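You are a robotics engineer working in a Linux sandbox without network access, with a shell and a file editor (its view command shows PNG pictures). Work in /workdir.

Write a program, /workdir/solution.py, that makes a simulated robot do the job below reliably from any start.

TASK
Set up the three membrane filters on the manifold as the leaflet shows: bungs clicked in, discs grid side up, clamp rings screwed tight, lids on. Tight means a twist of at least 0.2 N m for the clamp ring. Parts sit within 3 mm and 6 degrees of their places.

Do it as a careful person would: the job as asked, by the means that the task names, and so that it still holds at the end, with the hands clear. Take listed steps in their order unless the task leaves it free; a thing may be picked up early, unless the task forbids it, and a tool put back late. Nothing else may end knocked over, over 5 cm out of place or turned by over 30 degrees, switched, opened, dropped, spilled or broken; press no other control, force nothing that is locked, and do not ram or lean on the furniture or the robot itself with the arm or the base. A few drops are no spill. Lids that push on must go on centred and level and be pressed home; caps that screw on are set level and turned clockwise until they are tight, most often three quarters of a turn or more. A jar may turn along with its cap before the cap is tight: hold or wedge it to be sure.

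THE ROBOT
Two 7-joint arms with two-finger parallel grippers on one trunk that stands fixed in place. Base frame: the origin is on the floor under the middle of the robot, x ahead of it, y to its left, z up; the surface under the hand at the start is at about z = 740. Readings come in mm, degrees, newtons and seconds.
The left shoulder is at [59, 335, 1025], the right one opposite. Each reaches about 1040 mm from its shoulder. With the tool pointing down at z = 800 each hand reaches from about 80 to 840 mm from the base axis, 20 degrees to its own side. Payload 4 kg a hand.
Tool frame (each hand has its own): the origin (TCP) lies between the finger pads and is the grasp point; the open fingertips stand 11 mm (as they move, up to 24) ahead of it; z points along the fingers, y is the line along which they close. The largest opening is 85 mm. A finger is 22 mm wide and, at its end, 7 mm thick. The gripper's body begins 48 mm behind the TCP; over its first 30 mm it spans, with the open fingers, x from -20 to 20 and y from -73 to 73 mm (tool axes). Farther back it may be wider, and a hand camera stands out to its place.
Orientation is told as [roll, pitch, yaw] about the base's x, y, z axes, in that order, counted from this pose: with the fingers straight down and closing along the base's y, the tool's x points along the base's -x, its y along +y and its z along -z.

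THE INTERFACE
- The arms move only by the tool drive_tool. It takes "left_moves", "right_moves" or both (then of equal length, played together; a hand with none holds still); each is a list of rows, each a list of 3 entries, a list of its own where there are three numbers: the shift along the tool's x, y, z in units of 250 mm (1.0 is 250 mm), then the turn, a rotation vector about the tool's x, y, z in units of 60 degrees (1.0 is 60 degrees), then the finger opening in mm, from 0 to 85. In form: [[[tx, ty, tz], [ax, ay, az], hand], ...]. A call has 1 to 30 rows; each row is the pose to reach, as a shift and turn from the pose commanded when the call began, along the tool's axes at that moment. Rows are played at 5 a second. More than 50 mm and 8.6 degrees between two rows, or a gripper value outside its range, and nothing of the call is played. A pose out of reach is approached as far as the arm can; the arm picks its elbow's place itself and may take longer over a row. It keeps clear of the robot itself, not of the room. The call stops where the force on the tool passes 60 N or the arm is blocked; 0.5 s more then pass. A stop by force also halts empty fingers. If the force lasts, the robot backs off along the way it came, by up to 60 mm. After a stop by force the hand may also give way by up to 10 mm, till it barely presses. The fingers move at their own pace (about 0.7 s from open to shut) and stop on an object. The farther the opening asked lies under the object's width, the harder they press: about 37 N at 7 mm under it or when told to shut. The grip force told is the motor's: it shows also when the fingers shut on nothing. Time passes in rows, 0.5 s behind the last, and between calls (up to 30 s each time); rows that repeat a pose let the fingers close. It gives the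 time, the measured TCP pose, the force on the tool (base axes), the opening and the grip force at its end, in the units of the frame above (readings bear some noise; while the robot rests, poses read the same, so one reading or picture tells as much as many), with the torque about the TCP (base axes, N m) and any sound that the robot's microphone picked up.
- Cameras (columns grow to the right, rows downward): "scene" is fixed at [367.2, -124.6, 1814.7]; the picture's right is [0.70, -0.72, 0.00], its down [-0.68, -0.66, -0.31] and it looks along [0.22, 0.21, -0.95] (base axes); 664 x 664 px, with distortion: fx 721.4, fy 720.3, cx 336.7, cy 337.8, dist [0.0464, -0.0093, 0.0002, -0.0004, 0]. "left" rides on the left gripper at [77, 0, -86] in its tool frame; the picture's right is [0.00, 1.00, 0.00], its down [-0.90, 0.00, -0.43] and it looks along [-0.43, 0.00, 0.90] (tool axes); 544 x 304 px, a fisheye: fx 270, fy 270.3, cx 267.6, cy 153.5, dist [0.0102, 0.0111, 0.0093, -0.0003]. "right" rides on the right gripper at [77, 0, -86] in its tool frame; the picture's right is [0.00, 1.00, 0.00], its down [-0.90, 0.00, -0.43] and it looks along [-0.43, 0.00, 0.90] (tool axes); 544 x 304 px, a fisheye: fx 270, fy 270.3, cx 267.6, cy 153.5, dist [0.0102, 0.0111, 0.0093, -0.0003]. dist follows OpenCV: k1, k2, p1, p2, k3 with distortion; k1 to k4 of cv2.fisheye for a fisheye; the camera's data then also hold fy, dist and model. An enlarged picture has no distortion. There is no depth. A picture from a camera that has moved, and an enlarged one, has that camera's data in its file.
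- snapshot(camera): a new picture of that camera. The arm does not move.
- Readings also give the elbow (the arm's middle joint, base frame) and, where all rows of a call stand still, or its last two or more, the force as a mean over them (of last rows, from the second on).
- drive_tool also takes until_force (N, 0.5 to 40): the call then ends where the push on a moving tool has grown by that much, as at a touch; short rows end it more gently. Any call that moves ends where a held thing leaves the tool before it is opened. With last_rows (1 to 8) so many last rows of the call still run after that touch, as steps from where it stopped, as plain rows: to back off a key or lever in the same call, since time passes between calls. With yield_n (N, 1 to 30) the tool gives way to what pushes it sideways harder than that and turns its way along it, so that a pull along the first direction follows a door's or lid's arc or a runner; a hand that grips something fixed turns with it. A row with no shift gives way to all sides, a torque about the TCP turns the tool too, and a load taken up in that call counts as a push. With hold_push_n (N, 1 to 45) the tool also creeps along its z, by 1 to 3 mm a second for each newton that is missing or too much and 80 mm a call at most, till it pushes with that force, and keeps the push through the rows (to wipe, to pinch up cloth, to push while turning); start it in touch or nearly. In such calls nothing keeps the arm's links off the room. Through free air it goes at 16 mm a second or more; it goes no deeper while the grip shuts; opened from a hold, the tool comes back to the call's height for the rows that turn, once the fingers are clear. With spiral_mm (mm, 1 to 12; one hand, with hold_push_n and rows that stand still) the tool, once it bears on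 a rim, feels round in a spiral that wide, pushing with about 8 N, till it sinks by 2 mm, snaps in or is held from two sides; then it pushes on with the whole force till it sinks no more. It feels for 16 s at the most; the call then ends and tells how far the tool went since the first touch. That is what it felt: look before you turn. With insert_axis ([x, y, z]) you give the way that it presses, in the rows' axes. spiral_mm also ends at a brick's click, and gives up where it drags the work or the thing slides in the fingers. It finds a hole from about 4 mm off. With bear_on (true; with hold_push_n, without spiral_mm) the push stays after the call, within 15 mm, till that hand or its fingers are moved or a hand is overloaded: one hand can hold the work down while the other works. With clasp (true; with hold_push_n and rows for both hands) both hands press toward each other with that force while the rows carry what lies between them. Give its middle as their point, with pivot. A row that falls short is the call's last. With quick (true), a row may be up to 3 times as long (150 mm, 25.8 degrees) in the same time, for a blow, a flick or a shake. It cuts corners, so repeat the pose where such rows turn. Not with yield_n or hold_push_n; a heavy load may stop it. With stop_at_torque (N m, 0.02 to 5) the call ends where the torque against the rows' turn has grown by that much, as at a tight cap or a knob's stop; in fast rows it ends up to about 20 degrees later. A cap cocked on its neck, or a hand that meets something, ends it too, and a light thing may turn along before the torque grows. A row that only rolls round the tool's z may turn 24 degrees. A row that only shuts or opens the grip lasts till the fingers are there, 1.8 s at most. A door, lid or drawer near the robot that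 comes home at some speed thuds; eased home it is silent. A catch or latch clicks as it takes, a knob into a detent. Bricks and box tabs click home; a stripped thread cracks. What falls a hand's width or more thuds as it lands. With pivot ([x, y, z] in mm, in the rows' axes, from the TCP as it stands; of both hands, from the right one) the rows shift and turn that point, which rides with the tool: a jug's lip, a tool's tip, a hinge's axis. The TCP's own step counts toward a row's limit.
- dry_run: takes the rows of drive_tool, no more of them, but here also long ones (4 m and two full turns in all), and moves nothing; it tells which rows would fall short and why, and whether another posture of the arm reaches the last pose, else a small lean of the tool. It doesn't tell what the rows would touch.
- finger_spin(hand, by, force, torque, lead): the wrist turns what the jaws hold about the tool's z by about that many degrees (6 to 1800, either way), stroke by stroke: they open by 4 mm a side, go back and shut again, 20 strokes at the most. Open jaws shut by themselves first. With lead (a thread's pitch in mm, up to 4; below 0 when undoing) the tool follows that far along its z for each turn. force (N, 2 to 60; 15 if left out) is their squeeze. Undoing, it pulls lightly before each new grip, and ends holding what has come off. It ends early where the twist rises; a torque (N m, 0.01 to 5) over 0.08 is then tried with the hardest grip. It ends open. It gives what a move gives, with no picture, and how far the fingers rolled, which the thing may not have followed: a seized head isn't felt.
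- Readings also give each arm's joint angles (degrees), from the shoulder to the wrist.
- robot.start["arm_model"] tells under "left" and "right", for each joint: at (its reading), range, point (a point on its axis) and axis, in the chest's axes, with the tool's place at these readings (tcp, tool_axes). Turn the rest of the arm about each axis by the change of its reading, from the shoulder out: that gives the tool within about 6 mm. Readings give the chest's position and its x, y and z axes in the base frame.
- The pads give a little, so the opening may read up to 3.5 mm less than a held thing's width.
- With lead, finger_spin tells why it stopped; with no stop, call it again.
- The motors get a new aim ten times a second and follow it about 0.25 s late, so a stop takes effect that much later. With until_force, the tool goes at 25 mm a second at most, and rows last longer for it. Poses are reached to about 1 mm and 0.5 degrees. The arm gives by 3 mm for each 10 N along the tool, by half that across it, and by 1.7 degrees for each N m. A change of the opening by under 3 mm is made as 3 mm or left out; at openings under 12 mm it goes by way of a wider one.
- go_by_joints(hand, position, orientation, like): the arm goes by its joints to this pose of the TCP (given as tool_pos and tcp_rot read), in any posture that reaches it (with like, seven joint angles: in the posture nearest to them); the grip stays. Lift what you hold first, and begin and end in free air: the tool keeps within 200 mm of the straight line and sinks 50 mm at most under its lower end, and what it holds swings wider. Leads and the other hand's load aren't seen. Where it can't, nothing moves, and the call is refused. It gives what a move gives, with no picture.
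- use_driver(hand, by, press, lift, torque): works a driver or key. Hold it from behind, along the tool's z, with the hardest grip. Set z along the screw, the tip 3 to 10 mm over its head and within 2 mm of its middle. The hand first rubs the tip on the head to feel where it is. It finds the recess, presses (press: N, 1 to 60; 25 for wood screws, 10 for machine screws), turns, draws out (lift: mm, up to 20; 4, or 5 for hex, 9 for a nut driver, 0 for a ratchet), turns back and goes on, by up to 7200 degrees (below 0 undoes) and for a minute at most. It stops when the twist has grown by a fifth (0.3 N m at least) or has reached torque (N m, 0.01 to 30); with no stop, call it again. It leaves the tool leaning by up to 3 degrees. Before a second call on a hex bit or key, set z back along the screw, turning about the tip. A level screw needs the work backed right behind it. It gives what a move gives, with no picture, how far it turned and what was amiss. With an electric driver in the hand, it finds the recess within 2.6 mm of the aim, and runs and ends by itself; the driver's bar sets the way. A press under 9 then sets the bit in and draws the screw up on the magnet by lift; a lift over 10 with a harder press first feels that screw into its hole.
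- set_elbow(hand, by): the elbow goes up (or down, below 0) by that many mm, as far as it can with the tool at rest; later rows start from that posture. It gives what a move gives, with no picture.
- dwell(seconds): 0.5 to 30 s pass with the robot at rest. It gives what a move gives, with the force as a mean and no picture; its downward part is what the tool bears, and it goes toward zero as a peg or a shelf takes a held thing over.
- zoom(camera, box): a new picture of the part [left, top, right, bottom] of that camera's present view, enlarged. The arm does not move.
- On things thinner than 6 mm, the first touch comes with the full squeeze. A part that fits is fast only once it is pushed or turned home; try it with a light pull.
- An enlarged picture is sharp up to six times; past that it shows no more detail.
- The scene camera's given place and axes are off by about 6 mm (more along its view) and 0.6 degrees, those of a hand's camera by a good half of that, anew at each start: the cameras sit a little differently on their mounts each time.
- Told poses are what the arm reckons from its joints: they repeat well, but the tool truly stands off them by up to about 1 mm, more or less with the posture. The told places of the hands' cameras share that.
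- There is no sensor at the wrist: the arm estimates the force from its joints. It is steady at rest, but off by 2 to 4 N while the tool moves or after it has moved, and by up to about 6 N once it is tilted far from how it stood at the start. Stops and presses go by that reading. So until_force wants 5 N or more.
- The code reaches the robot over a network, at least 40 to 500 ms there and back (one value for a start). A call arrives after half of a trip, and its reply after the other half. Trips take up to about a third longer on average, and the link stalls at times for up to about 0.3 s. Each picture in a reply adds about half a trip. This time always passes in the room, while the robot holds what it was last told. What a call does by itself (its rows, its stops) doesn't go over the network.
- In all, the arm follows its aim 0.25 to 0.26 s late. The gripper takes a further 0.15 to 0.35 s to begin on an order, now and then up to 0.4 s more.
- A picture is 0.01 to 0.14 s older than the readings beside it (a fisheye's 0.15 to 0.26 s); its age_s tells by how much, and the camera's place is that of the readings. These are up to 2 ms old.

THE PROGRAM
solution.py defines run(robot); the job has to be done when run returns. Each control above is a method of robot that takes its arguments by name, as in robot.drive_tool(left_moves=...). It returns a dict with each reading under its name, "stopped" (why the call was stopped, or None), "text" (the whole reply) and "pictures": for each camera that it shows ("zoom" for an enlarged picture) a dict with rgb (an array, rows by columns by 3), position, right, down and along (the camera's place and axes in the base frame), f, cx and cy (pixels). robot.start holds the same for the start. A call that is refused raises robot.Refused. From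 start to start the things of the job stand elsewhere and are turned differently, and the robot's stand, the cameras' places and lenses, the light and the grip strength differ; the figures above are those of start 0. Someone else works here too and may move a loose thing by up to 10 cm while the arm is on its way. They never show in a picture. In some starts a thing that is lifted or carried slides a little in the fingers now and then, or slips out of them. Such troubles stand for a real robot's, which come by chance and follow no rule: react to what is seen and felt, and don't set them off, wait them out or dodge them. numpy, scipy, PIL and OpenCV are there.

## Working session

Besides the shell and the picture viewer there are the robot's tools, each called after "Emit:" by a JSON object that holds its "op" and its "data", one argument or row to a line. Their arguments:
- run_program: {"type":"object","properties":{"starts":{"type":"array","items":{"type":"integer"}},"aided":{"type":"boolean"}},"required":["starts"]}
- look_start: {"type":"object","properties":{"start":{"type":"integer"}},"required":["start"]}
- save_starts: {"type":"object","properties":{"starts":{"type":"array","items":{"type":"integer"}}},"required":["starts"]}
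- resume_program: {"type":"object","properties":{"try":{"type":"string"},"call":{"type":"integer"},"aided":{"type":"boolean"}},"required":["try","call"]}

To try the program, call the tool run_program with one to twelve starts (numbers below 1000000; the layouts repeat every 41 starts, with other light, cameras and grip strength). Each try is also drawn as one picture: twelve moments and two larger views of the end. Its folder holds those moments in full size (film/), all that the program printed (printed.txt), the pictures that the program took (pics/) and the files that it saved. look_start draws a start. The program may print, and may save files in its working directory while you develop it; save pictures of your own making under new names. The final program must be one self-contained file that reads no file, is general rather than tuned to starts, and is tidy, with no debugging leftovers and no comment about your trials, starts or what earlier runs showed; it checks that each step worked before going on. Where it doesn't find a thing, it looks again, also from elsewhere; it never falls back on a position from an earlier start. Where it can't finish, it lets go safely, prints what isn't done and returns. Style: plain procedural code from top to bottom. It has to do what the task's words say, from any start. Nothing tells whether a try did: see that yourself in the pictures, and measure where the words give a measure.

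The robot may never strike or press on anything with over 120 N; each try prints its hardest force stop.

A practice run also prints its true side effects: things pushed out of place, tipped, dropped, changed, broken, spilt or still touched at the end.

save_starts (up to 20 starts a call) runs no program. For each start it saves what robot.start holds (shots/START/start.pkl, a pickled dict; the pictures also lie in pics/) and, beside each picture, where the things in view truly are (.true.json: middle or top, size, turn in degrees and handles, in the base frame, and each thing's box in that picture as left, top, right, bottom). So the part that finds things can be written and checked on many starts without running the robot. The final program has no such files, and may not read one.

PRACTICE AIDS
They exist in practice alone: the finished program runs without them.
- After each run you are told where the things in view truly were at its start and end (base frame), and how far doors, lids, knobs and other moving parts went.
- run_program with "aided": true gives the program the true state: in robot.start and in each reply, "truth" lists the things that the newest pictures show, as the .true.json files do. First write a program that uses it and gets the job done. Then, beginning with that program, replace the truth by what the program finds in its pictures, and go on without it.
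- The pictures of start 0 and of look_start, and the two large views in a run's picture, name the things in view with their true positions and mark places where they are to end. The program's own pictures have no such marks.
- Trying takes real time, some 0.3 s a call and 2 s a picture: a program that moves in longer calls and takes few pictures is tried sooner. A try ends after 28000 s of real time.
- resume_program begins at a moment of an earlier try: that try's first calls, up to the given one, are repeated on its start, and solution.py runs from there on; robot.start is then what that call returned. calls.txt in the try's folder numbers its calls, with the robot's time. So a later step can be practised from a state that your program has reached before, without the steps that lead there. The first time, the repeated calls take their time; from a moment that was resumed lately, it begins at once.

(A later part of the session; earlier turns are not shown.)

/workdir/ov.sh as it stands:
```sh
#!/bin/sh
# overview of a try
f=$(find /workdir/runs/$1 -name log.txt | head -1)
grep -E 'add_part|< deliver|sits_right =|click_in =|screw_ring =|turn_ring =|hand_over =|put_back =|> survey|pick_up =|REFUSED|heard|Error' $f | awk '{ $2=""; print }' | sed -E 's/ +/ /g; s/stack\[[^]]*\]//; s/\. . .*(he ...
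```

Emit:
{"op": "run_program", "data": {
  "starts": [228,231,238,206,212,215,222,234]
}}

```text
start 228: the program ran to its end; ended at 3828 s after 1890 calls; force stops 0; side effects: spe column green tipped; spe column green on the floor; spe column green was pushed out of place; picture: runs/038_start228/film.png
truly, at the start (base frame, mm): filter manifold middle [758.0, 120.0, 774.0], turned -90.0 degrees; filter holder middle [556.0, 459.0, 769.0], turned 36.0 degrees; membrane disc middle [513.0, 307.0, 758.0], turned -100.0 degrees; filter funnel middle [492.0, -157.0, 772.0], turned -96.0 degrees; funnel lid middle [451.0, 451.0, 754.0], turned 108.0 degrees; filter holder middle [490.0, 150.0, 769.0], turned -38.0 degrees; membrane disc middle [584.0, 294.0, 758.0], turned -100.0 degrees; filter funnel middle [477.0, -235.0, 772.0], turned -83.0 degrees; funnel lid middle [609.0, 145.0, 754.0], turned 100.0 degrees; filter holder middle [772.0, 402.0, 769.0], turned -137.0 degrees; membrane disc middle [655.0, 281.0, 758.0], turned -100.0 degrees; filter funnel middle [738.0, -265.0, 772.0], turned -23.0 degrees; funnel lid middle [563.0, 21.0, 754.0], turned 22.0 degrees; rubber bung middle [647.0, -37.0, 753.0], turned 106.0 degrees; clamp ring middle [517.0, -63.0, 750.0], turned -113.0 degrees; rubber bung middle [673.0, 82.0, 753.0], turned 94.0 degrees
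truly, at the end (base frame, mm): filter manifold middle [758.0, 120.0, 774.0], turned -90.0 degrees; filter holder middle [757.0, 26.0, 825.0], turned -57.0 degrees; filter funnel middle [803.0, 146.0, 766.0], turned 87.0 degrees; funnel lid middle [451.0, 451.0, 754.0], turned 108.0 degrees; filter holder middle [758.0, 121.0, 825.0], turned -138.0 degrees; membrane disc middle [758.0, 26.0, 853.0], turned -19.0 degrees; filter funnel middle [758.0, 120.0, 886.0], turned -5.0 degrees; funnel lid middle [758.0, 119.0, 925.0], turned 54.0 degrees; filter holder middle [759.0, 215.0, 825.0], turned -151.0 degrees; membrane disc middle [760.0, 215.0, 853.0], turned -114.0 degrees; filter funnel middle [752.0, -400.0, 763.0], turned 114.0 degrees; funnel lid middle [563.0, 21.0, 754.0], turned 22.0 degrees; rubber bung middle [758.0, 120.0, 807.0], turned 121.0 degrees; clamp ring middle [758.0, 121.0, 852.0], turned -122.0 degrees; rubber bung middle [759.0, 215.0, 807.0], turned 95.0 degrees; clamp ring middle [591.0, -157.0, 750.0], turned 119.0 degrees
drop holder; drop disc; drop disc; drop funnel; Not done: left filter: no funnel; left filter: no ring; left filter: no lid; right filter: no funnel; right filter: no ring; right filter: no lid
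t 3828.2 calls 1890

start 231: the program ran to its end; ended at 1883 s after 1048 calls; force stops 0; side effects: none; picture: runs/038_start231/film.png
truly, at the start (base frame, mm): filter manifold middle [483.0, 70.0, 774.0], turned 89.0 degrees; filter holder middle [242.0, 403.0, 769.0], turned 68.0 degrees; membrane disc middle [265.0, 285.0, 758.0], turned -84.0 degrees; filter funnel middle [266.0, -213.0, 772.0], turned 152.0 degrees; funnel lid middle [295.0, 198.0, 754.0], turned -129.0 degrees; filter holder middle [543.0, 382.0, 769.0], turned 20.0 degrees; membrane disc middle [337.0, 293.0, 758.0], turned -84.0 degrees; filter funnel middle [573.0, -150.0, 772.0], turned -34.0 degrees; funnel lid middle [339.0, 119.0, 754.0], turned -170.0 degrees; filter holder middle [577.0, 54.0, 769.0], turned -85.0 degrees; membrane disc middle [409.0, 300.0, 758.0], turned -84.0 degrees; filter funnel middle [527.0, -235.0, 772.0], turned -137.0 degrees; funnel lid middle [362.0, 43.0, 754.0], turned -54.0 degrees; rubber bung middle [417.0, 446.0, 753.0], turned 37.0 degrees; clamp ring middle [272.0, -118.0, 750.0], turned -89.0 degrees; rubber bung middle [480.0, 285.0, 753.0], turned 179.0 degrees
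truly, at the end (base frame, mm): filter manifold middle [483.0, 70.0, 774.0], turned 89.0 degrees; filter holder middle [483.0, 70.0, 825.0], turned -21.0 degrees; filter funnel middle [481.0, -25.0, 886.0], turned 64.0 degrees; funnel lid middle [482.0, -25.0, 925.0], turned -100.0 degrees; filter holder middle [481.0, -25.0, 825.0], turned -56.0 degrees; filter funnel middle [485.0, 164.0, 886.0], turned -176.0 degrees; funnel lid middle [485.0, 164.0, 925.0], turned -155.0 degrees; filter holder middle [485.0, 165.0, 825.0], turned -130.0 degrees; filter funnel middle [483.0, 70.0, 886.0], turned 137.0 degrees; funnel lid middle [483.0, 69.0, 925.0], turned -24.0 degrees; rubber bung middle [483.0, 70.0, 807.0], turned 65.0 degrees; clamp ring middle [481.0, -25.0, 852.0], turned -129.0 degrees; rubber bung middle [485.0, 165.0, 807.0], turned 42.0 degrees; clamp ring middle [485.0, 165.0, 852.0], turned 56.0 degrees; rubber bung middle [482.0, -25.0, 807.0], turned -67.0 degrees; clamp ring middle [483.0, 70.0, 852.0], turned 36.0 degrees
drop bung; drop disc; All three filters are set up.
t 1883.2 calls 1048

start 238: the program ran to its end; ended at 1923 s after 1149 calls; force stops 0; side effects: none; picture: runs/038_start238/film.png
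truly, at the start (base frame, mm): filter manifold middle [745.0, 99.0, 774.0], turned -92.0 degrees; filter holder middle [484.0, 365.0, 774.0], turned -91.0 degrees; membrane disc middle [455.0, 278.0, 758.0], turned -88.0 degrees; filter funnel middle [601.0, -119.0, 772.0], turned 19.0 degrees; funnel lid middle [485.0, 121.0, 754.0], turned -100.0 degrees; filter holder middle [845.0, 335.0, 769.0], turned -161.0 degrees; membrane disc middle [526.0, 281.0, 758.0], turned -88.0 degrees; filter funnel middle [748.0, -125.0, 772.0], turned 43.0 degrees; funnel lid middle [463.0, 443.0, 754.0], turned 32.0 degrees; filter holder middle [519.0, 198.0, 769.0], turned -161.0 degrees; membrane disc middle [598.0, 283.0, 758.0], turned -88.0 degrees; filter funnel middle [507.0, -213.0, 772.0], turned 93.0 degrees; funnel lid middle [609.0, 214.0, 754.0], turned -110.0 degrees; rubber bung middle [573.0, 79.0, 753.0], turned -118.0 degrees; clamp ring middle [493.0, -50.0, 750.0], turned -171.0 degrees; rubber bung middle [578.0, -31.0, 753.0], turned -56.0 degrees
truly, at the end (base frame, mm): filter manifold middle [745.0, 99.0, 774.0], turned -92.0 degrees; filter holder middle [746.0, 99.0, 825.0], turned -100.0 degrees; filter funnel middle [745.0, 99.0, 886.0], turned 23.0 degrees; funnel lid middle [746.0, 99.0, 925.0], turned -25.0 degrees; filter holder middle [748.0, 194.0, 825.0], turned 126.0 degrees; filter funnel middle [747.0, 194.0, 886.0], turned 161.0 degrees; funnel lid middle [743.0, 4.0, 925.0], turned -133.0 degrees; filter holder middle [743.0, 4.0, 825.0], turned -119.0 degrees; filter funnel middle [743.0, 4.0, 886.0], turned 163.0 degrees; funnel lid middle [748.0, 194.0, 925.0], turned -109.0 degrees; rubber bung middle [748.0, 194.0, 807.0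], turned -104.0 degrees; clamp ring middle [746.0, 99.0, 852.0], turned 162.0 degrees; rubber bung middle [745.0, 99.0, 807.0], turned -42.0 degrees; clamp ring middle [743.0, 4.0, 852.0], turned 91.0 degrees; rubber bung middle [743.0, 4.0, 807.0], turned 0.0 degrees; clamp ring middle [748.0, 194.0, 852.0], turned -103.0 degrees
drop funnel; drop lid; All three filters are set up.
t 1923.0 calls 1149

start 206: the program ran to its end; ended at 2669 s after 1395 calls; force stops 0; side effects: mf bung0 on the floor; picture: runs/038_start206/film.png
truly, at the start (base frame, mm): filter manifold middle [520.0, 105.0, 774.0], turned -89.0 degrees; filter holder middle [269.0, 438.0, 769.0], turned 162.0 degrees; membrane disc middle [266.0, 262.0, 758.0], turned -85.0 degrees; filter funnel middle [454.0, -210.0, 772.0], turned 133.0 degrees; funnel lid middle [396.0, -10.0, 754.0], turned -120.0 degrees; filter holder middle [447.0, 410.0, 769.0], turned -18.0 degrees; membrane disc middle [338.0, 269.0, 758.0], turned -85.0 degrees; filter funnel middle [539.0, -196.0, 772.0], turned -1.0 degrees; funnel lid middle [379.0, -117.0, 754.0], turned -61.0 degrees; filter holder middle [559.0, 346.0, 769.0], turned -91.0 degrees; membrane disc middle [410.0, 275.0, 758.0], turned -85.0 degrees; filter funnel middle [512.0, -121.0, 772.0], turned 22.0 degrees; funnel lid middle [414.0, 132.0, 754.0], turned 173.0 degrees; rubber bung middle [268.0, 159.0, 753.0], turned 119.0 degrees; clamp ring middle [274.0, -97.0, 750.0], turned 152.0 degrees; rubber bung middle [346.0, 177.0, 753.0], turned 154.0 degrees
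truly, at the end (base frame, mm): filter manifold middle [520.0, 105.0, 774.0], turned -89.0 degrees; filter holder middle [269.0, 438.0, 769.0], turned 162.0 degrees; membrane disc middle [266.0, 262.0, 758.0], turned -85.0 degrees; filter funnel middle [454.0, -210.0, 772.0], turned 133.0 degrees; funnel lid middle [521.0, 105.0, 925.0], turned -120.0 degrees; filter holder middle [520.0, 105.0, 825.0], turned -119.0 degrees; filter funnel middle [521.0, 104.0, 886.0], turned -70.0 degrees; funnel lid middle [379.0, -117.0, 754.0], turned -61.0 degrees; filter holder middle [519.0, 200.0, 825.0], turned -175.0 degrees; filter funnel middle [519.0, 200.0, 886.0], turned -177.0 degrees; funnel lid middle [520.0, 200.0, 925.0], turned -127.0 degrees; clamp ring middle [520.0, 105.0, 852.0], turned 125.0 degrees; rubber bung middle [520.0, 105.0, 807.0], turned 149.0 degrees; clamp ring middle [298.0, -226.0, 750.0], turned -145.0 degrees; rubber bung middle [519.0, 200.0, 807.0], turned -73.0 degrees; clamp ring middle [519.0, 200.0, 852.0], turned -18.0 degrees
drop bung; drop bung; drop bung; drop disc; Not done: right filter: no bung; right filter: no holder; right filter: no disc; right filter: no funnel; right filter: no ring; right filter: no lid
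t 2669.3 calls 1395

start 212: the program ran to its end; ended at 1852 s after 1106 calls; force stops 0; side effects: none; picture: runs/038_start212/film.png
truly, at the start (base frame, mm): filter manifold middle [633.0, 116.0, 774.0], turned -86.0 degrees; filter holder middle [658.0, 376.0, 769.0], turned -47.0 degrees; membrane disc middle [356.0, 264.0, 758.0], turned -80.0 degrees; filter funnel middle [507.0, -199.0, 772.0], turned 90.0 degrees; funnel lid middle [396.0, 100.0, 754.0], turned 10.0 degrees; filter holder middle [396.0, 372.0, 774.0], turned -179.0 degrees; membrane disc middle [426.0, 277.0, 758.0], turned -80.0 degrees; filter funnel middle [639.0, -124.0, 772.0], turned -169.0 degrees; funnel lid middle [518.0, 172.0, 754.0], turned 37.0 degrees; filter holder middle [487.0, 457.0, 769.0], turned -40.0 degrees; membrane disc middle [497.0, 290.0, 758.0], turned -80.0 degrees; filter funnel middle [682.0, -222.0, 772.0], turned 70.0 degrees; funnel lid middle [461.0, 27.0, 754.0], turned -88.0 degrees; rubber bung middle [374.0, 178.0, 753.0], turned 48.0 degrees; clamp ring middle [387.0, -156.0, 750.0], turned -87.0 degrees; rubber bung middle [528.0, 27.0, 753.0], turned -159.0 degrees
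truly, at the end (base frame, mm): filter manifold middle [633.0, 116.0, 774.0], turned -86.0 degrees; filter holder middle [626.0, 211.0, 825.0], turned -119.0 degrees; membrane disc middle [633.0, 116.0, 853.0], turned -124.0 degrees; filter funnel middle [632.0, 116.0, 886.0], turned 168.0 degrees; funnel lid middle [641.0, 22.0, 925.0], turned 10.0 degrees; filter holder middle [633.0, 116.0, 825.0], turned 118.0 degrees; membrane disc middle [626.0, 211.0, 853.0], turned -138.0 degrees; filter funnel middle [626.0, 210.0, 886.0], turned -131.0 degrees; funnel lid middle [626.0, 210.0, 925.0], turned 82.0 degrees; filter holder middle [640.0, 21.0, 825.0], turned 176.0 degrees; membrane disc middle [640.0, 21.0, 853.0], turned 154.0 degrees; filter funnel middle [640.0, 21.0, 886.0], turned -170.0 degrees; funnel lid middle [633.0, 116.0, 925.0], turned -73.0 degrees; rubber bung middle [633.0, 116.0, 807.0], turned 62.0 degrees; clamp ring middle [640.0, 21.0, 852.0], turned -81.0 degrees; rubber bung middle [626.0, 211.0, 807.0], turned -76.0 degrees
drop bung; drop disc; drop disc; drop disc; All three filters are set up.
t 1851.8 calls 1106

start 215: the program ran to its end; ended at 2073 s after 1244 calls; force stops 0; side effects: none; picture: runs/038_start215/film.png
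truly, at the start (base frame, mm): filter manifold middle [570.0, 122.0, 774.0], turned -90.0 degrees; filter holder middle [625.0, 432.0, 769.0], turned 151.0 degrees; membrane disc middle [323.0, 340.0, 758.0], turned -90.0 degrees; filter funnel middle [405.0, 133.0, 772.0], turned -175.0 degrees; funnel lid middle [320.0, 122.0, 754.0], turned -180.0 degrees; filter holder middle [381.0, 514.0, 769.0], turned 113.0 degrees; membrane disc middle [395.0, 340.0, 758.0], turned -90.0 degrees; filter funnel middle [474.0, -50.0, 772.0], turned -25.0 degrees; funnel lid middle [474.0, 248.0, 754.0], turned -130.0 degrees; filter holder middle [300.0, 505.0, 769.0], turned 117.0 degrees; membrane disc middle [467.0, 340.0, 758.0], turned -90.0 degrees; filter funnel middle [509.0, -154.0, 772.0], turned -98.0 degrees; funnel lid middle [475.0, 166.0, 754.0], turned -10.0 degrees; rubber bung middle [317.0, 248.0, 753.0], turned 73.0 degrees; clamp ring middle [380.0, -2.0, 750.0], turned -84.0 degrees; rubber bung middle [403.0, 203.0, 753.0], turned 163.0 degrees
truly, at the end (base frame, mm): filter manifold middle [570.0, 122.0, 774.0], turned -90.0 degrees; filter holder middle [570.0, 217.0, 825.0], turned 50.0 degrees; membrane disc middle [569.0, 27.0, 853.0], turned 164.0 degrees; filter funnel middle [570.0, 217.0, 886.0], turned 161.0 degrees; funnel lid middle [569.0, 27.0, 925.0], turned 150.0 degrees; filter holder middle [569.0, 122.0, 825.0], turned 30.0 degrees; membrane disc middle [569.0, 122.0, 853.0], turned -166.0 degrees; filter funnel middle [569.0, 122.0, 886.0], turned -14.0 degrees; funnel lid middle [570.0, 217.0, 925.0], turned 171.0 degrees; filter holder middle [569.0, 27.0, 825.0], turned -2.0 degrees; membrane disc middle [570.0, 217.0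, 853.0], turned -179.0 degrees; filter funnel middle [569.0, 26.0, 886.0], turned -41.0 degrees; funnel lid middle [569.0, 121.0, 925.0], turned 50.0 degrees; rubber bung middle [570.0, 122.0, 807.0], turned -136.0 degrees; clamp ring middle [570.0, 217.0, 852.0], turned -153.0 degrees; rubber bung middle [569.0, 27.0, 807.0], turned -173.0 degrees
drop bung; drop bung; drop bung; drop disc; All three filters are set up.
t 2072.7 calls 1244

start 222: the program ran to its end; ended at 1842 s after 1153 calls; force stops 0; side effects: none; picture: runs/038_start222/film.png
truly, at the start (base frame, mm): filter manifold middle [545.0, 76.0, 774.0], turned -87.0 degrees; filter holder middle [285.0, 391.0, 769.0], turned 75.0 degrees; membrane disc middle [284.0, 288.0, 758.0], turned -91.0 degrees; filter funnel middle [266.0, -97.0, 772.0], turned 175.0 degrees; funnel lid middle [429.0, 179.0, 754.0], turned -132.0 degrees; filter holder middle [423.0, 372.0, 774.0], turned -90.0 degrees; membrane disc middle [356.0, 287.0, 758.0], turned -91.0 degrees; filter funnel middle [439.0, -166.0, 772.0], turned -126.0 degrees; funnel lid middle [432.0, 50.0, 754.0], turned 6.0 degrees; filter holder middle [458.0, 464.0, 769.0], turned -99.0 degrees; membrane disc middle [428.0, 285.0, 758.0], turned -91.0 degrees; filter funnel middle [350.0, -154.0, 772.0], turned 87.0 degrees; funnel lid middle [368.0, 6.0, 754.0], turned -92.0 degrees; rubber bung middle [355.0, 451.0, 753.0], turned -27.0 degrees; clamp ring middle [262.0, -203.0, 750.0], turned -7.0 degrees; rubber bung middle [285.0, 144.0, 753.0], turned -124.0 degrees
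truly, at the end (base frame, mm): filter manifold middle [545.0, 76.0, 774.0], turned -87.0 degrees; filter holder middle [549.0, -20.0, 825.0], turned 2.0 degrees; filter funnel middle [549.0, -20.0, 886.0], turned 175.0 degrees; funnel lid middle [541.0, 171.0, 925.0], turned -88.0 degrees; filter holder middle [540.0, 170.0, 825.0], turned 157.0 degrees; membrane disc middle [540.0, 171.0, 853.0], turned 169.0 degrees; filter funnel middle [540.0, 171.0, 886.0], turned 98.0 degrees; funnel lid middle [545.0, 74.0, 925.0], turned 31.0 degrees; filter holder middle [545.0, 75.0, 825.0], turned -81.0 degrees; membrane disc middle [544.0, 75.0, 853.0], turned -65.0 degrees; filter funnel middle [545.0, 75.0, 886.0], turned 162.0 degrees; funnel lid middle [550.0, -20.0, 925.0], turned -77.0 degrees; rubber bung middle [549.0, -19.0, 807.0], turned -12.0 degrees; clamp ring middle [549.0, -20.0, 852.0], turned -143.0 degrees; rubber bung middle [545.0, 76.0, 807.0], turned -111.0 degrees; clamp ring middle [540.0, 170.0, 852.0], turned -38.0 degrees
drop holder; drop disc; drop disc; drop disc; All three filters are set up.
t 1841.7 calls 1153

start 234: the program ran to its end; ended at 1782 s after 1094 calls; force stops 0; side effects: none; picture: runs/038_start234/film.png
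truly, at the start (base frame, mm): filter manifold middle [508.0, 170.0, 774.0], turned -77.0 degrees; filter holder middle [286.0, 551.0, 769.0], turned 149.0 degrees; membrane disc middle [275.0, 388.0, 758.0], turned -83.0 degrees; filter funnel middle [365.0, -137.0, 772.0], turned -33.0 degrees; funnel lid middle [366.0, 39.0, 754.0], turned 2.0 degrees; filter holder middle [529.0, 539.0, 769.0], turned 5.0 degrees; membrane disc middle [346.0, 396.0, 758.0], turned -83.0 degrees; filter funnel middle [334.0, -59.0, 772.0], turned 111.0 degrees; funnel lid middle [368.0, 127.0, 754.0], turned 131.0 degrees; filter holder middle [387.0, 536.0, 769.0], turned 64.0 degrees; membrane disc middle [418.0, 405.0, 758.0], turned -83.0 degrees; filter funnel middle [595.0, -121.0, 772.0], turned 149.0 degrees; funnel lid middle [265.0, -137.0, 754.0], turned 112.0 degrees; rubber bung middle [340.0, 243.0, 753.0], turned -24.0 degrees; clamp ring middle [294.0, 32.0, 750.0], turned -85.0 degrees; rubber bung middle [325.0, 318.0, 753.0], turned 96.0 degrees
truly, at the end (base frame, mm): filter manifold middle [508.0, 170.0, 774.0], turned -77.0 degrees; filter holder middle [530.0, 77.0, 825.0], turned 21.0 degrees; membrane disc middle [530.0, 77.0, 853.0], turned -134.0 degrees; filter funnel middle [529.0, 77.0, 886.0], turned 57.0 degrees; funnel lid middle [509.0, 170.0, 925.0], turned 32.0 degrees; filter holder middle [486.0, 262.0, 825.0], turned -25.0 degrees; filter funnel middle [486.0, 262.0, 886.0], turned -71.0 degrees; funnel lid middle [487.0, 262.0, 925.0], turned 147.0 degrees; filter holder middle [508.0, 170.0, 825.0], turned 17.0 degrees; filter funnel middle [508.0, 170.0, 886.0], turned -157.0 degrees; funnel lid middle [530.0, 76.0, 925.0],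 turned 142.0 degrees; rubber bung middle [486.0, 262.0, 807.0], turned -25.0 degrees; clamp ring middle [530.0, 77.0, 852.0], turned 134.0 degrees; rubber bung middle [508.0, 170.0, 807.0], turned 78.0 degrees; clamp ring middle [508.0, 170.0, 852.0], turned -17.0 degrees; rubber bung middle [530.0, 77.0, 807.0], turned -166.0 degrees
drop bung; drop holder; drop disc; drop funnel; All three filters are set up.
t 1782.1 calls 1094
```

```bash
cd /workdir; ./ov.sh 038_start228 | cut -c1-900 | sed -n '11,14p'; grep -n "heard" runs/038_start228/log.txt | cut -c1-190; ./ov.sh 038_start206 | cut -c1-700 | sed -n '2,4p'
```

```text
513 add_part funnel ;526 pick_up=(left,0);537 deliver=True;540 sits_right=True;540 add_part=None
540 add_part funnel ;555 pick_up=(right,0);555 heard FORCED DROP funnel;557 heard: thud, thud;558 put_back=None;558 survey;586 sits_right=False;588 pick_up=None;588 survey;614 sits_right=False;631 pick_up=(right,0);646 deliver=True;649 sits_right=True;649 add_part=None
649 add_part funnel ;649 survey;680 sits_right=False;682 pick_up=None;682 survey;711 sits_right=False;713 pick_up=None;713 survey;742 sits_right=False;755 pick_up=None;755 survey;786 sits_right=False;788 pick_up=None;788 survey;817 sits_right=False;829 pick_up=None;829 survey;859 sits_right=False;861 add_part=None
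861 add_part ring ;874 pick_up=(left,0);886 deliver=True;892 sits_right=False;900 pick_up=None;900 survey;929 sits_right=False;932 add_part=None
197: 133  239.2  . d l [757.0, 216.7, 845.9] [-0.4, 12.5, 164.7] F [-17.2, 3.8, 40.2] op 0.0 52.0 q3 -1.2 heard: snap 
267: 173  293.0  . d l [755.9, 121.8, 845.8] [-0.2, 12.3, 165.1] F [-16.6, 5.3, 39.6] op 0.0 51.6 q3 1.5 heard: snap 
339: 215  357.9  . d l [750.2, 27.2, 846.7] [0.2, 25.0, 165.1] F [-19.4, 9.6, 41.1] op 0.0 51.6 q3 0.9 heard: snap 
464: 282  447.7   heard FORCED DROP holder
663: 386  625.7   heard FORCED DROP disc
798: 456  734.7   heard FORCED DROP disc
982: 555  902.1   heard FORCED DROP funnel
984: 557  903.4   . d r [736.0, -256.8, 879.2] [0.1, 35.2, 105.2] F [-1.4, -2.2, 0.4] op 40.0 0.0 q3 1.8 heard: thud, thud 
97 add_part bung ;111 pick_up=(left,0);111 heard FORCED DROP bung;112 heard: thud;114 put_back=None;114 survey;143 sits_right=False;167 pick_up=(right,0);167 heard FORCED DROP bung;170 put_back=None;170 survey;202 sits_right=False;224 pick_up=(left,0);238 deliver=True;241 sits_right=True;241 add_part=None;253 heard: snap;254 click_in=True
254 add_part bung ;268 pick_up=(left,0);280 deliver=True;283 sits_right=True;283 add_part=None;293 heard: snap;294 click_in=True
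294 add_part bung ;307 pick_up=(left,0);307 heard FORCED DROP bung;309 heard: thud;310 put_back=None;310 survey;338 sits_right=False;340 survey;368 sits_right=False;370 survey;399 sits_right=False;401 survey;430 sits_right=False;432 survey;460 sits_right=False;462 survey;491 sits_right=False;493 add_part=None
```

```bash
cd /workdir; awk '$1>=555 && $1<=935 && $1 ~ /^[0-9]+$/' runs/038_start228/log.txt | grep -v " \. \|travel\|hover\|step_aside\|measure_stack\|survey\|find_\|fetch\|pick_up\|review" | sed -E 's/\{\} //; s/ +/ /g; s/\(\[[^)]*\)/H/; s/stack\[[^]]*\]//' | cut -c1-170 | head -120; ./ov.sh 038_start228 | cut -c1-500 | sed -n '15,30p'
```

```text
 555 902.1 heard FORCED DROP funnel
 557 904.7 > put_back right
 558 906.0 < put_back = None
 581 974.4 > sits_right left funnel 
 583 975.3 < locate funnel@[760.0 121.0 854.0]^[0.0 0.0] 4 2 () = None #118
 583 975.3 < locate funnel@[760.0 121.0 854.0]^[0.0 0.0] 14 30 H = funnel@[759.3 120.7 840.3]^[5.9 -0.2] sh0.46 #119
 586 979.4 < locate funnel@[760.0 121.0 854.0]^[0.0 0.0] 4 2 () = None #120
 586 979.4 < locate funnel@[760.0 121.0 854.0]^[0.0 0.0] 14 30 H = funnel@[757.1 121.6 846.6]^[8.2 -5.2] sh0.46 #121
 586 979.4 < sits_right = False
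 588 982.7 < locate disc@[760.0 121.0 850.0]^[0.0 0.0] 8 0.50 = disc@[759.5 120.9 850.1]^[-0.0 0.0] sh0.71 #122
 588 982.7 < shows_grid disc@[759.5 120.9 850.1]^[-0.0 0.0] sh0.71 = True
 588 982.7 > reach_for funnel@[890.0 300.3 764.6]^[-30.0 59.9]v sc0.57 
 588 982.7 < plan_grasp funnel@[890.0 300.3 764.6]^[-30.0 59.9]v sc0.57  (left,right) = None
 588 982.7 < reach_for = None
 609 1043.7 > sits_right left funnel 
 611 1044.6 < locate funnel@[763.0 121.0 854.0]^[0.0 0.0] 4 2 () = None #123
 611 1044.6 < locate funnel@[763.0 121.0 854.0]^[0.0 0.0] 14 30 H = funnel@[760.3 120.6 840.5]^[5.6 -0.1] sh0.45 #124
 614 1048.5 < locate funnel@[763.0 121.0 854.0]^[0.0 0.0] 4 2 () = None #125
 614 1048.5 < locate funnel@[763.0 121.0 854.0]^[0.0 0.0] 14 30 H = funnel@[757.0 121.0 846.4]^[8.5 -4.5] sh0.47 #126
 614 1048.5 < sits_right = False
 616 1051.3 < locate disc@[763.0 121.0 850.0]^[0.0 0.0] 8 0.50 = disc@[759.1 120.9 850.1]^[-0.0 0.0] sh0.70 #127
 616 1051.3 < shows_grid disc@[759.1 120.9 850.1]^[-0.0 0.0] sh0.70 = True
 616 1051.3 > reach_for funnel@[478.0 -233.0 740.0]^[0.0 0.0] sc0.88 
 616 1051.3 < plan_grasp funnel@[478.0 -233.0 740.0]^[0.0 0.0] sc0.88  (left,right) = (right,0,35,[30.4 44.7 0.0 84.0 24.2 78.8 -146.1])
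 623 1068.6 < locate funnel@[478.0 -233.0 740.0]^[0.0 0.0] sc0.88 14 1 = funnel@[477.4 -233.3 739.7]^[-0.1 -0.0] sh0.84 #128
 623 1068.6 < locate funnel@[478.0 -233.0 740.0]^[0.0 0.0] sc0.88 14 30 H = funnel@[482.2 -233.4 740.1]^[-4.6 0.0] sh0.84 #129
 623 1068.6 < locate funnel@[478.0 -233.0 740.0]^[0.0 0.0] 4 12 H = funnel@[482.1 -233.1 740.0]^[-4.5 -0.2] sh0.84 #130
 623 1068.6 < locate funnel@[491.5 -227.4 745.8]^[-13.5 -6.4] 4 12 H = funnel@[483.0 -231.2 740.2]^[-5.3 -2.0] sh0.83 #131
 623 1068.6 < locate funnel@[466.8 -220.5 745.8]^[9.3 -11.7] 4 12 H = funnel@[473.0 -226.9 740.5]^[4.0 -6.0] sh0.74 #132
 623 1068.6 < locate funnel@[479.8 -218.9 745.8]^[-3.3 -14.6] 4 12 H = funnel@[482.5 -231.7 740.0]^[-4.8 -1.5] sh0.83 #133
 626 1073.9 < locate funnel@[477.4 -233.3 739.7]^[-0.1 -0.0] sh0.84 sc0.88 6 1 = funnel@[477.5 -233.3 739.7]^[-0.2 -0.1] sh0.86 #134
 626 1073.9 < locate funnel@[477.4 -233.3 739.7]^[-0.1 -0.0] sh0.84 sc0.88 6 30 H = funnel@[482.3 -230.4 739.9]^[-4.7 -2.8] sh0.86 #135
 626 1073.9 < locate funnel@[477.4 -233.3 740.0]^[0.0 0.0] 4 12 H = funnel@[481.7 -231.0 739.8]^[-4.1 -2.2] sh0.86 #136
 626 1073.9 < locate funnel@[461.1 -233.3 745.8]^[15.0 0.0] 4 12 H = funnel@[474.9 -229.0 739.8]^[2.2 -4.1] sh0.86 #137
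 626 1073.9 < locate funnel@[481.2 -249.4 745.8]^[-3.3 14.6] 4 12 H = funnel@[481.9 -232.5 739.9]^[-4.4 -0.8] sh0.86 #138
 626 1073.9 < locate funnel@[492.8 -240.9 745.8]^[-13.5 6.4] 4 12 H = funnel@[482.9 -230.7 740.0]^[-5.3 -2.5] sh0.86 #139
 627 1076.6 < reach_for = (right,0,35)
 629 1079.4 < feel_along right [479.1 -226.6 804.2] [-0.0 -0.0 -1.0] (4,0) 8 = 0.14
 630 1080.9 < close_on right funnel@[477.5 -233.3 739.7]^[-0.2 -0.1] sh0.86 sc0.88 0 = True
 631 1082.6 > deliver right 
 637 1094.6 < locate funnel@[717.4 96.9 881.3]^[-0.2 -0.1] 5 4 = funnel@[716.2 97.9 881.9]^[1.0 0.1] sh0.86 #140
 637 1094.6 < locate funnel@[717.4 96.9 881.3]^[-0.2 -0.1] 14 30 H = funnel@[711.4 93.6 882.3]^[5.5 4.2] sh0.85 #141
 637 1094.6 < measure_load right = 0.98
 638 1094.6 < locate holder@[759.1 120.9 796.0]^[0.0 0.0] 8 0.50 = holder@[757.6 121.1 796.1]^[0.1 -0.0] sh0.63 #142
 639 1097.1 > feel_in right [751.4 116.3 918.2] 0.00
 641 1099.5 < feel_along right [751.4 116.3 918.2] [-0.0 -0.0 -1.0] (4.00,-4) 6 = 1.92
 644 1103.0 < feel_along right [750.4 116.3 918.2] [-0.0 -0.0 -1.0] (5.92,-4) 6 = 0.02
 644 1103.0 < feel_in = True
 646 1106.3 < deliver = True
 646 1106.3 > sits_right right funnel 
 649 1108.3 < locate funnel@[757.7 121.1 854.0]^[0.0 0.0] 4 2 () = funnel@[758.0 121.1 854.1]^[-0.2 0.2] sh0.97 #143
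 649 1108.3 < sits_right = True
 649 1108.3 < add_part = None
 649 1108.3 > add_part funnel 
 675 1177.5 > sits_right left funnel 
 677 1178.4 < locate funnel@[758.3 26.0 854.0]^[0.0 0.0] 4 2 () = None #144
 677 1178.4 < locate funnel@[758.3 26.0 854.0]^[0.0 0.0] 14 30 H = None #145
 680 1182.4 < locate funnel@[758.3 26.0 854.0]^[0.0 0.0] 4 2 () = None #146
 680 1182.4 < locate funnel@[758.3 26.0 854.0]^[0.0 0.0] 14 30 H = funnel@[755.3 26.2 847.0]^[8.3 -4.8] sh0.46 #147
 680 1182.4 < sits_right = False
 682 1185.2 < locate disc@[758.3 26.0 850.0]^[0.0 0.0] 8 0.50 = disc@[758.7 26.0 850.1]^[-0.0 0.0] sh0.73 #148
 682 1185.2 < shows_grid disc@[758.7 26.0 850.1]^[-0.0 0.0] sh0.73 = True
 682 1185.2 > reach_for funnel@[787.4 218.5 764.6]^[10.0 -79.8]v sc0.46 
 682 1185.2 < plan_grasp funnel@[787.4 218.5 764.6]^[10.0 -79.8]v sc0.46  (left,right) = None
 682 1185.2 < reach_for = None
 706 1250.1 > sits_right left funnel 
 708 1251.0 < locate funnel@[760.0 26.0 854.0]^[0.0 0.0] 4 2 () = None #149
 708 1251.0 < locate funnel@[760.0 26.0 854.0]^[0.0 0.0] 14 30 H = None #150
 711 1254.4 < locate funnel@[760.0 26.0 854.0]^[0.0 0.0] 4 2 () = None #151
 711 1254.4 < locate funnel@[760.0 26.0 854.0]^[0.0 0.0] 14 30 H = funnel@[755.4 27.8 846.7]^[8.6 -6.2] sh0.47 #152
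 711 1254.4 < sits_right = False
 713 1257.2 < locate disc@[760.0 26.0 850.0]^[0.0 0.0] 8 0.50 = disc@[758.8 26.1 850.0]^[-0.0 -0.0] sh0.70 #153
 713 1257.2 < shows_grid disc@[758.8 26.1 850.0]^[-0.0 -0.0] sh0.70 = True
 713 1257.2 > reach_for funnel@[887.0 156.3 764.6]^[-30.0 59.9]v sc0.57 
 713 1257.2 < plan_grasp funnel@[887.0 156.3 764.6]^[-30.0 59.9]v sc0.57  (left,right) = None
 713 1257.2 < reach_for = None
 737 1321.3 > sits_right left funnel 
 739 1322.2 < locate funnel@[763.0 26.0 854.0]^[0.0 0.0] 4 2 () = None #154
 739 1322.2 < locate funnel@[763.0 26.0 854.0]^[0.0 0.0] 14 30 H = None #155
 742 1326.4 < locate funnel@[763.0 26.0 854.0]^[0.0 0.0] 4 2 () = None #156
 742 1326.4 < locate funnel@[763.0 26.0 854.0]^[0.0 0.0] 14 30 H = funnel@[755.9 26.5 846.7]^[9.0 -5.0] sh0.47 #157
 742 1326.4 < sits_right = False
 744 1329.5 < locate disc@[763.0 26.0 850.0]^[0.0 0.0] 8 0.50 = disc@[758.9 25.9 850.0]^[-0.0 0.0] sh0.75 #158
 744 1329.5 < shows_grid disc@[758.9 25.9 850.0]^[-0.0 0.0] sh0.75 = True
 744 1329.5 > reach_for funnel@[799.0 202.0 804.0]^[0.0 0.0]v sc0.43 
 744 1329.5 < plan_grasp funnel@[799.0 202.0 804.0]^[0.0 0.0]v sc0.43  (left,right) = (left,1,75,[-3.5 59.2 0.0 100.6 38.7 -58.6 -12.9])
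 752 1345.4 < locate funnel@[799.0 202.0 804.0]^[0.0 0.0]v sc0.43 14 1 = None #159
 752 1345.4 < locate funnel@[799.0 202.0 804.0]^[0.0 0.0]v sc0.43 14 30 H = None #160
 752 1345.4 < locate funnel@[801.7 237.7 760.9]^[32.7 -42.6] 4 12 H = None #161
 752 1345.4 < locate funnel@[793.0 162.0 764.4]^[0.0 90.0] 4 12 H = funnel@[792.6 162.7 770.2]^[4.4 85.1]v sh0.43 #162
 752 1345.4 < locate funnel@[836.9 194.0 791.0]^[-25.7 48.6]v 4 12 H = None #163
 752 1345.4 < locate funnel@[773.5 183.2 763.5]^[28.9 56.8] 4 12 H = funnel@[771.1 182.7 766.0]^[24.3 63.8] sh0.44 #164
 755 1350.8 < locate funnel@[799.0 202.0 804.0]^[0.0 0.0]v sc0.43 14 1 = None #165
 755 1350.8 < locate funnel@[799.0 202.0 804.0]^[0.0 0.0]v sc0.43 14 30 H = None #166
 755 1350.8 < locate funnel@[805.7 245.7 760.9]^[32.7 -42.6] 4 12 H = funnel@[806.2 245.5 763.5]^[30.3 -39.7] sh0.35 #167
 755 1350.8 < locate funnel@[815.6 214.6 764.4]^[-45.0 -45.0] 4 12 H = None #168
 755 1350.8 < locate funnel@[797.0 164.0 764.4]^[0.0 90.0] 4 12 H = None #169
 755 1350.8 < locate funnel@[770.4 167.4 764.4]^[45.0 45.0] 4 12 H = funnel@[768.4 171.1 767.0]^[43.1 44.5]v sh0.38 #170
 755 1350.8 < reach_for = None
 781 1423.9 > sits_right left funnel 
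 783 1424.8 < locate funnel@[758.0 26.1 854.0]^[0.0 0.0] 4 2 () = None #171
 783 1424.8 < locate funnel@[758.0 26.1 854.0]^[0.0 0.0] 14 30 H = None #172
 786 1428.8 < locate funnel@[758.0 26.1 854.0]^[0.0 0.0] 4 2 () = None #173
 786 1428.8 < locate funnel@[758.0 26.1 854.0]^[0.0 0.0] 14 30 H = None #174
 786 1428.8 < sits_right = False
 788 1431.9 < locate disc@[758.0 26.1 850.0]^[0.0 0.0] 8 0.50 = disc@[758.8 26.1 850.0]^[-0.0 0.0] sh0.72 #175
 788 1431.9 < shows_grid disc@[758.8 26.1 850.0]^[-0.0 0.0] sh0.72 = True
 788 1431.9 > reach_for funnel@[784.4 215.5 764.6]^[10.0 -79.8]v sc0.43 
 788 1431.9 < plan_grasp funnel@[784.4 215.5 764.6]^[10.0 -79.8]v sc0.43  (left,right) = None
 788 1431.9 < reach_for = None
 812 1496.7 > sits_right left funnel 
 814 1497.6 < locate funnel@[758.0 26.1 854.0]^[0.0 0.0] 4 2 () = None #176
 814 1497.6 < locate funnel@[758.0 26.1 854.0]^[0.0 0.0] 14 30 H = None #177
 817 1501.6 < locate funnel@[758.0 26.1 854.0]^[0.0 0.0] 4 2 () = None #178
 817 1501.6 < locate funnel@[758.0 26.1 854.0]^[0.0 0.0] 14 30 H = None #179
 817 1501.6 < sits_right = False
 819 1504.6 < locate disc@[758.0 26.1 850.0]^[0.0 0.0] 8 0.50 = disc@[759.0 26.3 850.1]^[-0.0 0.0] sh0.75 #180
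 819 1504.6 < shows_grid disc@[759.0 26.3 850.1]^[-0.0 0.0] sh0.75 = True
 819 1504.6 > reach_for funnel@[855.5 351.6 764.6]^[50.0 -40.0]v sc0.63 
 819 1504.6 < plan_grasp funnel@[855.5 351.6 764.6]^[50.0 -40.0]v sc0.63  (left,right) = (left,1,-60,[-6.0 56.0 0.0 58.6 -17.7 37.0 61.7])
932 add_part ring ;947 pick_up=(left,0);958 deliver=True;961 sits_right=True;961 add_part=None;1022 turn_ring=True;1034 screw_ring=True
1034 add_part lid ;1048 pick_up=(left,0);1058 deliver=True;1061 sits_right=True;1061 add_part=None;1069 sits_right=False;1083 sits_right=False
1085 add_part funnel ;1085 survey;1116 sits_right=False;1118 pick_up=None;1118 survey;1147 sits_right=False;1149 pick_up=None;1149 survey;1179 sits_right=False;1181 survey;1212 sits_right=False;1214 pick_up=None;1214 survey;1243 sits_right=False;1245 survey;1275 sits_right=False;1277 add_part=None
1277 add_part funnel ;1277 pick_up=None;1277 survey;1306 sits_right=False;1308 pick_up=None;1308 survey;1337 sits_right=False;1339 pick_up=None;1339 survey;1368 sits_right=False;1370 pick_up=None;1370 survey;1399 sits_right=False;1401 pick_up=None;1401 survey;1430 sits_right=False;1432 pick_up=None;1432 survey;1461 sits_right=False;1463 add_part=None;1471 sits_right=False;1485 sits_right=False
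1487 add_part funnel ;1487 survey;1518 sits_right=False;1520 pick_up=None;1520 survey;1549 sits_right=False;1551 pick_up=None;1551 survey;1581 sits_right=False;1583 survey;1614 sits_right=False;1616 pick_up=None;1616 survey;1645 sits_right=False;1647 pick_up=None;1647 survey;1677 sits_right=False;1679 add_part=None
1679 add_part funnel ;1679 survey;1708 sits_right=False;1720 pick_up=None;1720 survey;1748 sits_right=False;1750 pick_up=None;1750 survey;1777 sits_right=False;1779 survey;1806 sits_right=False;1808 pick_up=None;1808 survey;1835 sits_right=False;1837 pick_up=None;1837 survey;1864 sits_right=False;1866 add_part=None;1873 sits_right=False;1885 sits_right=False;
```

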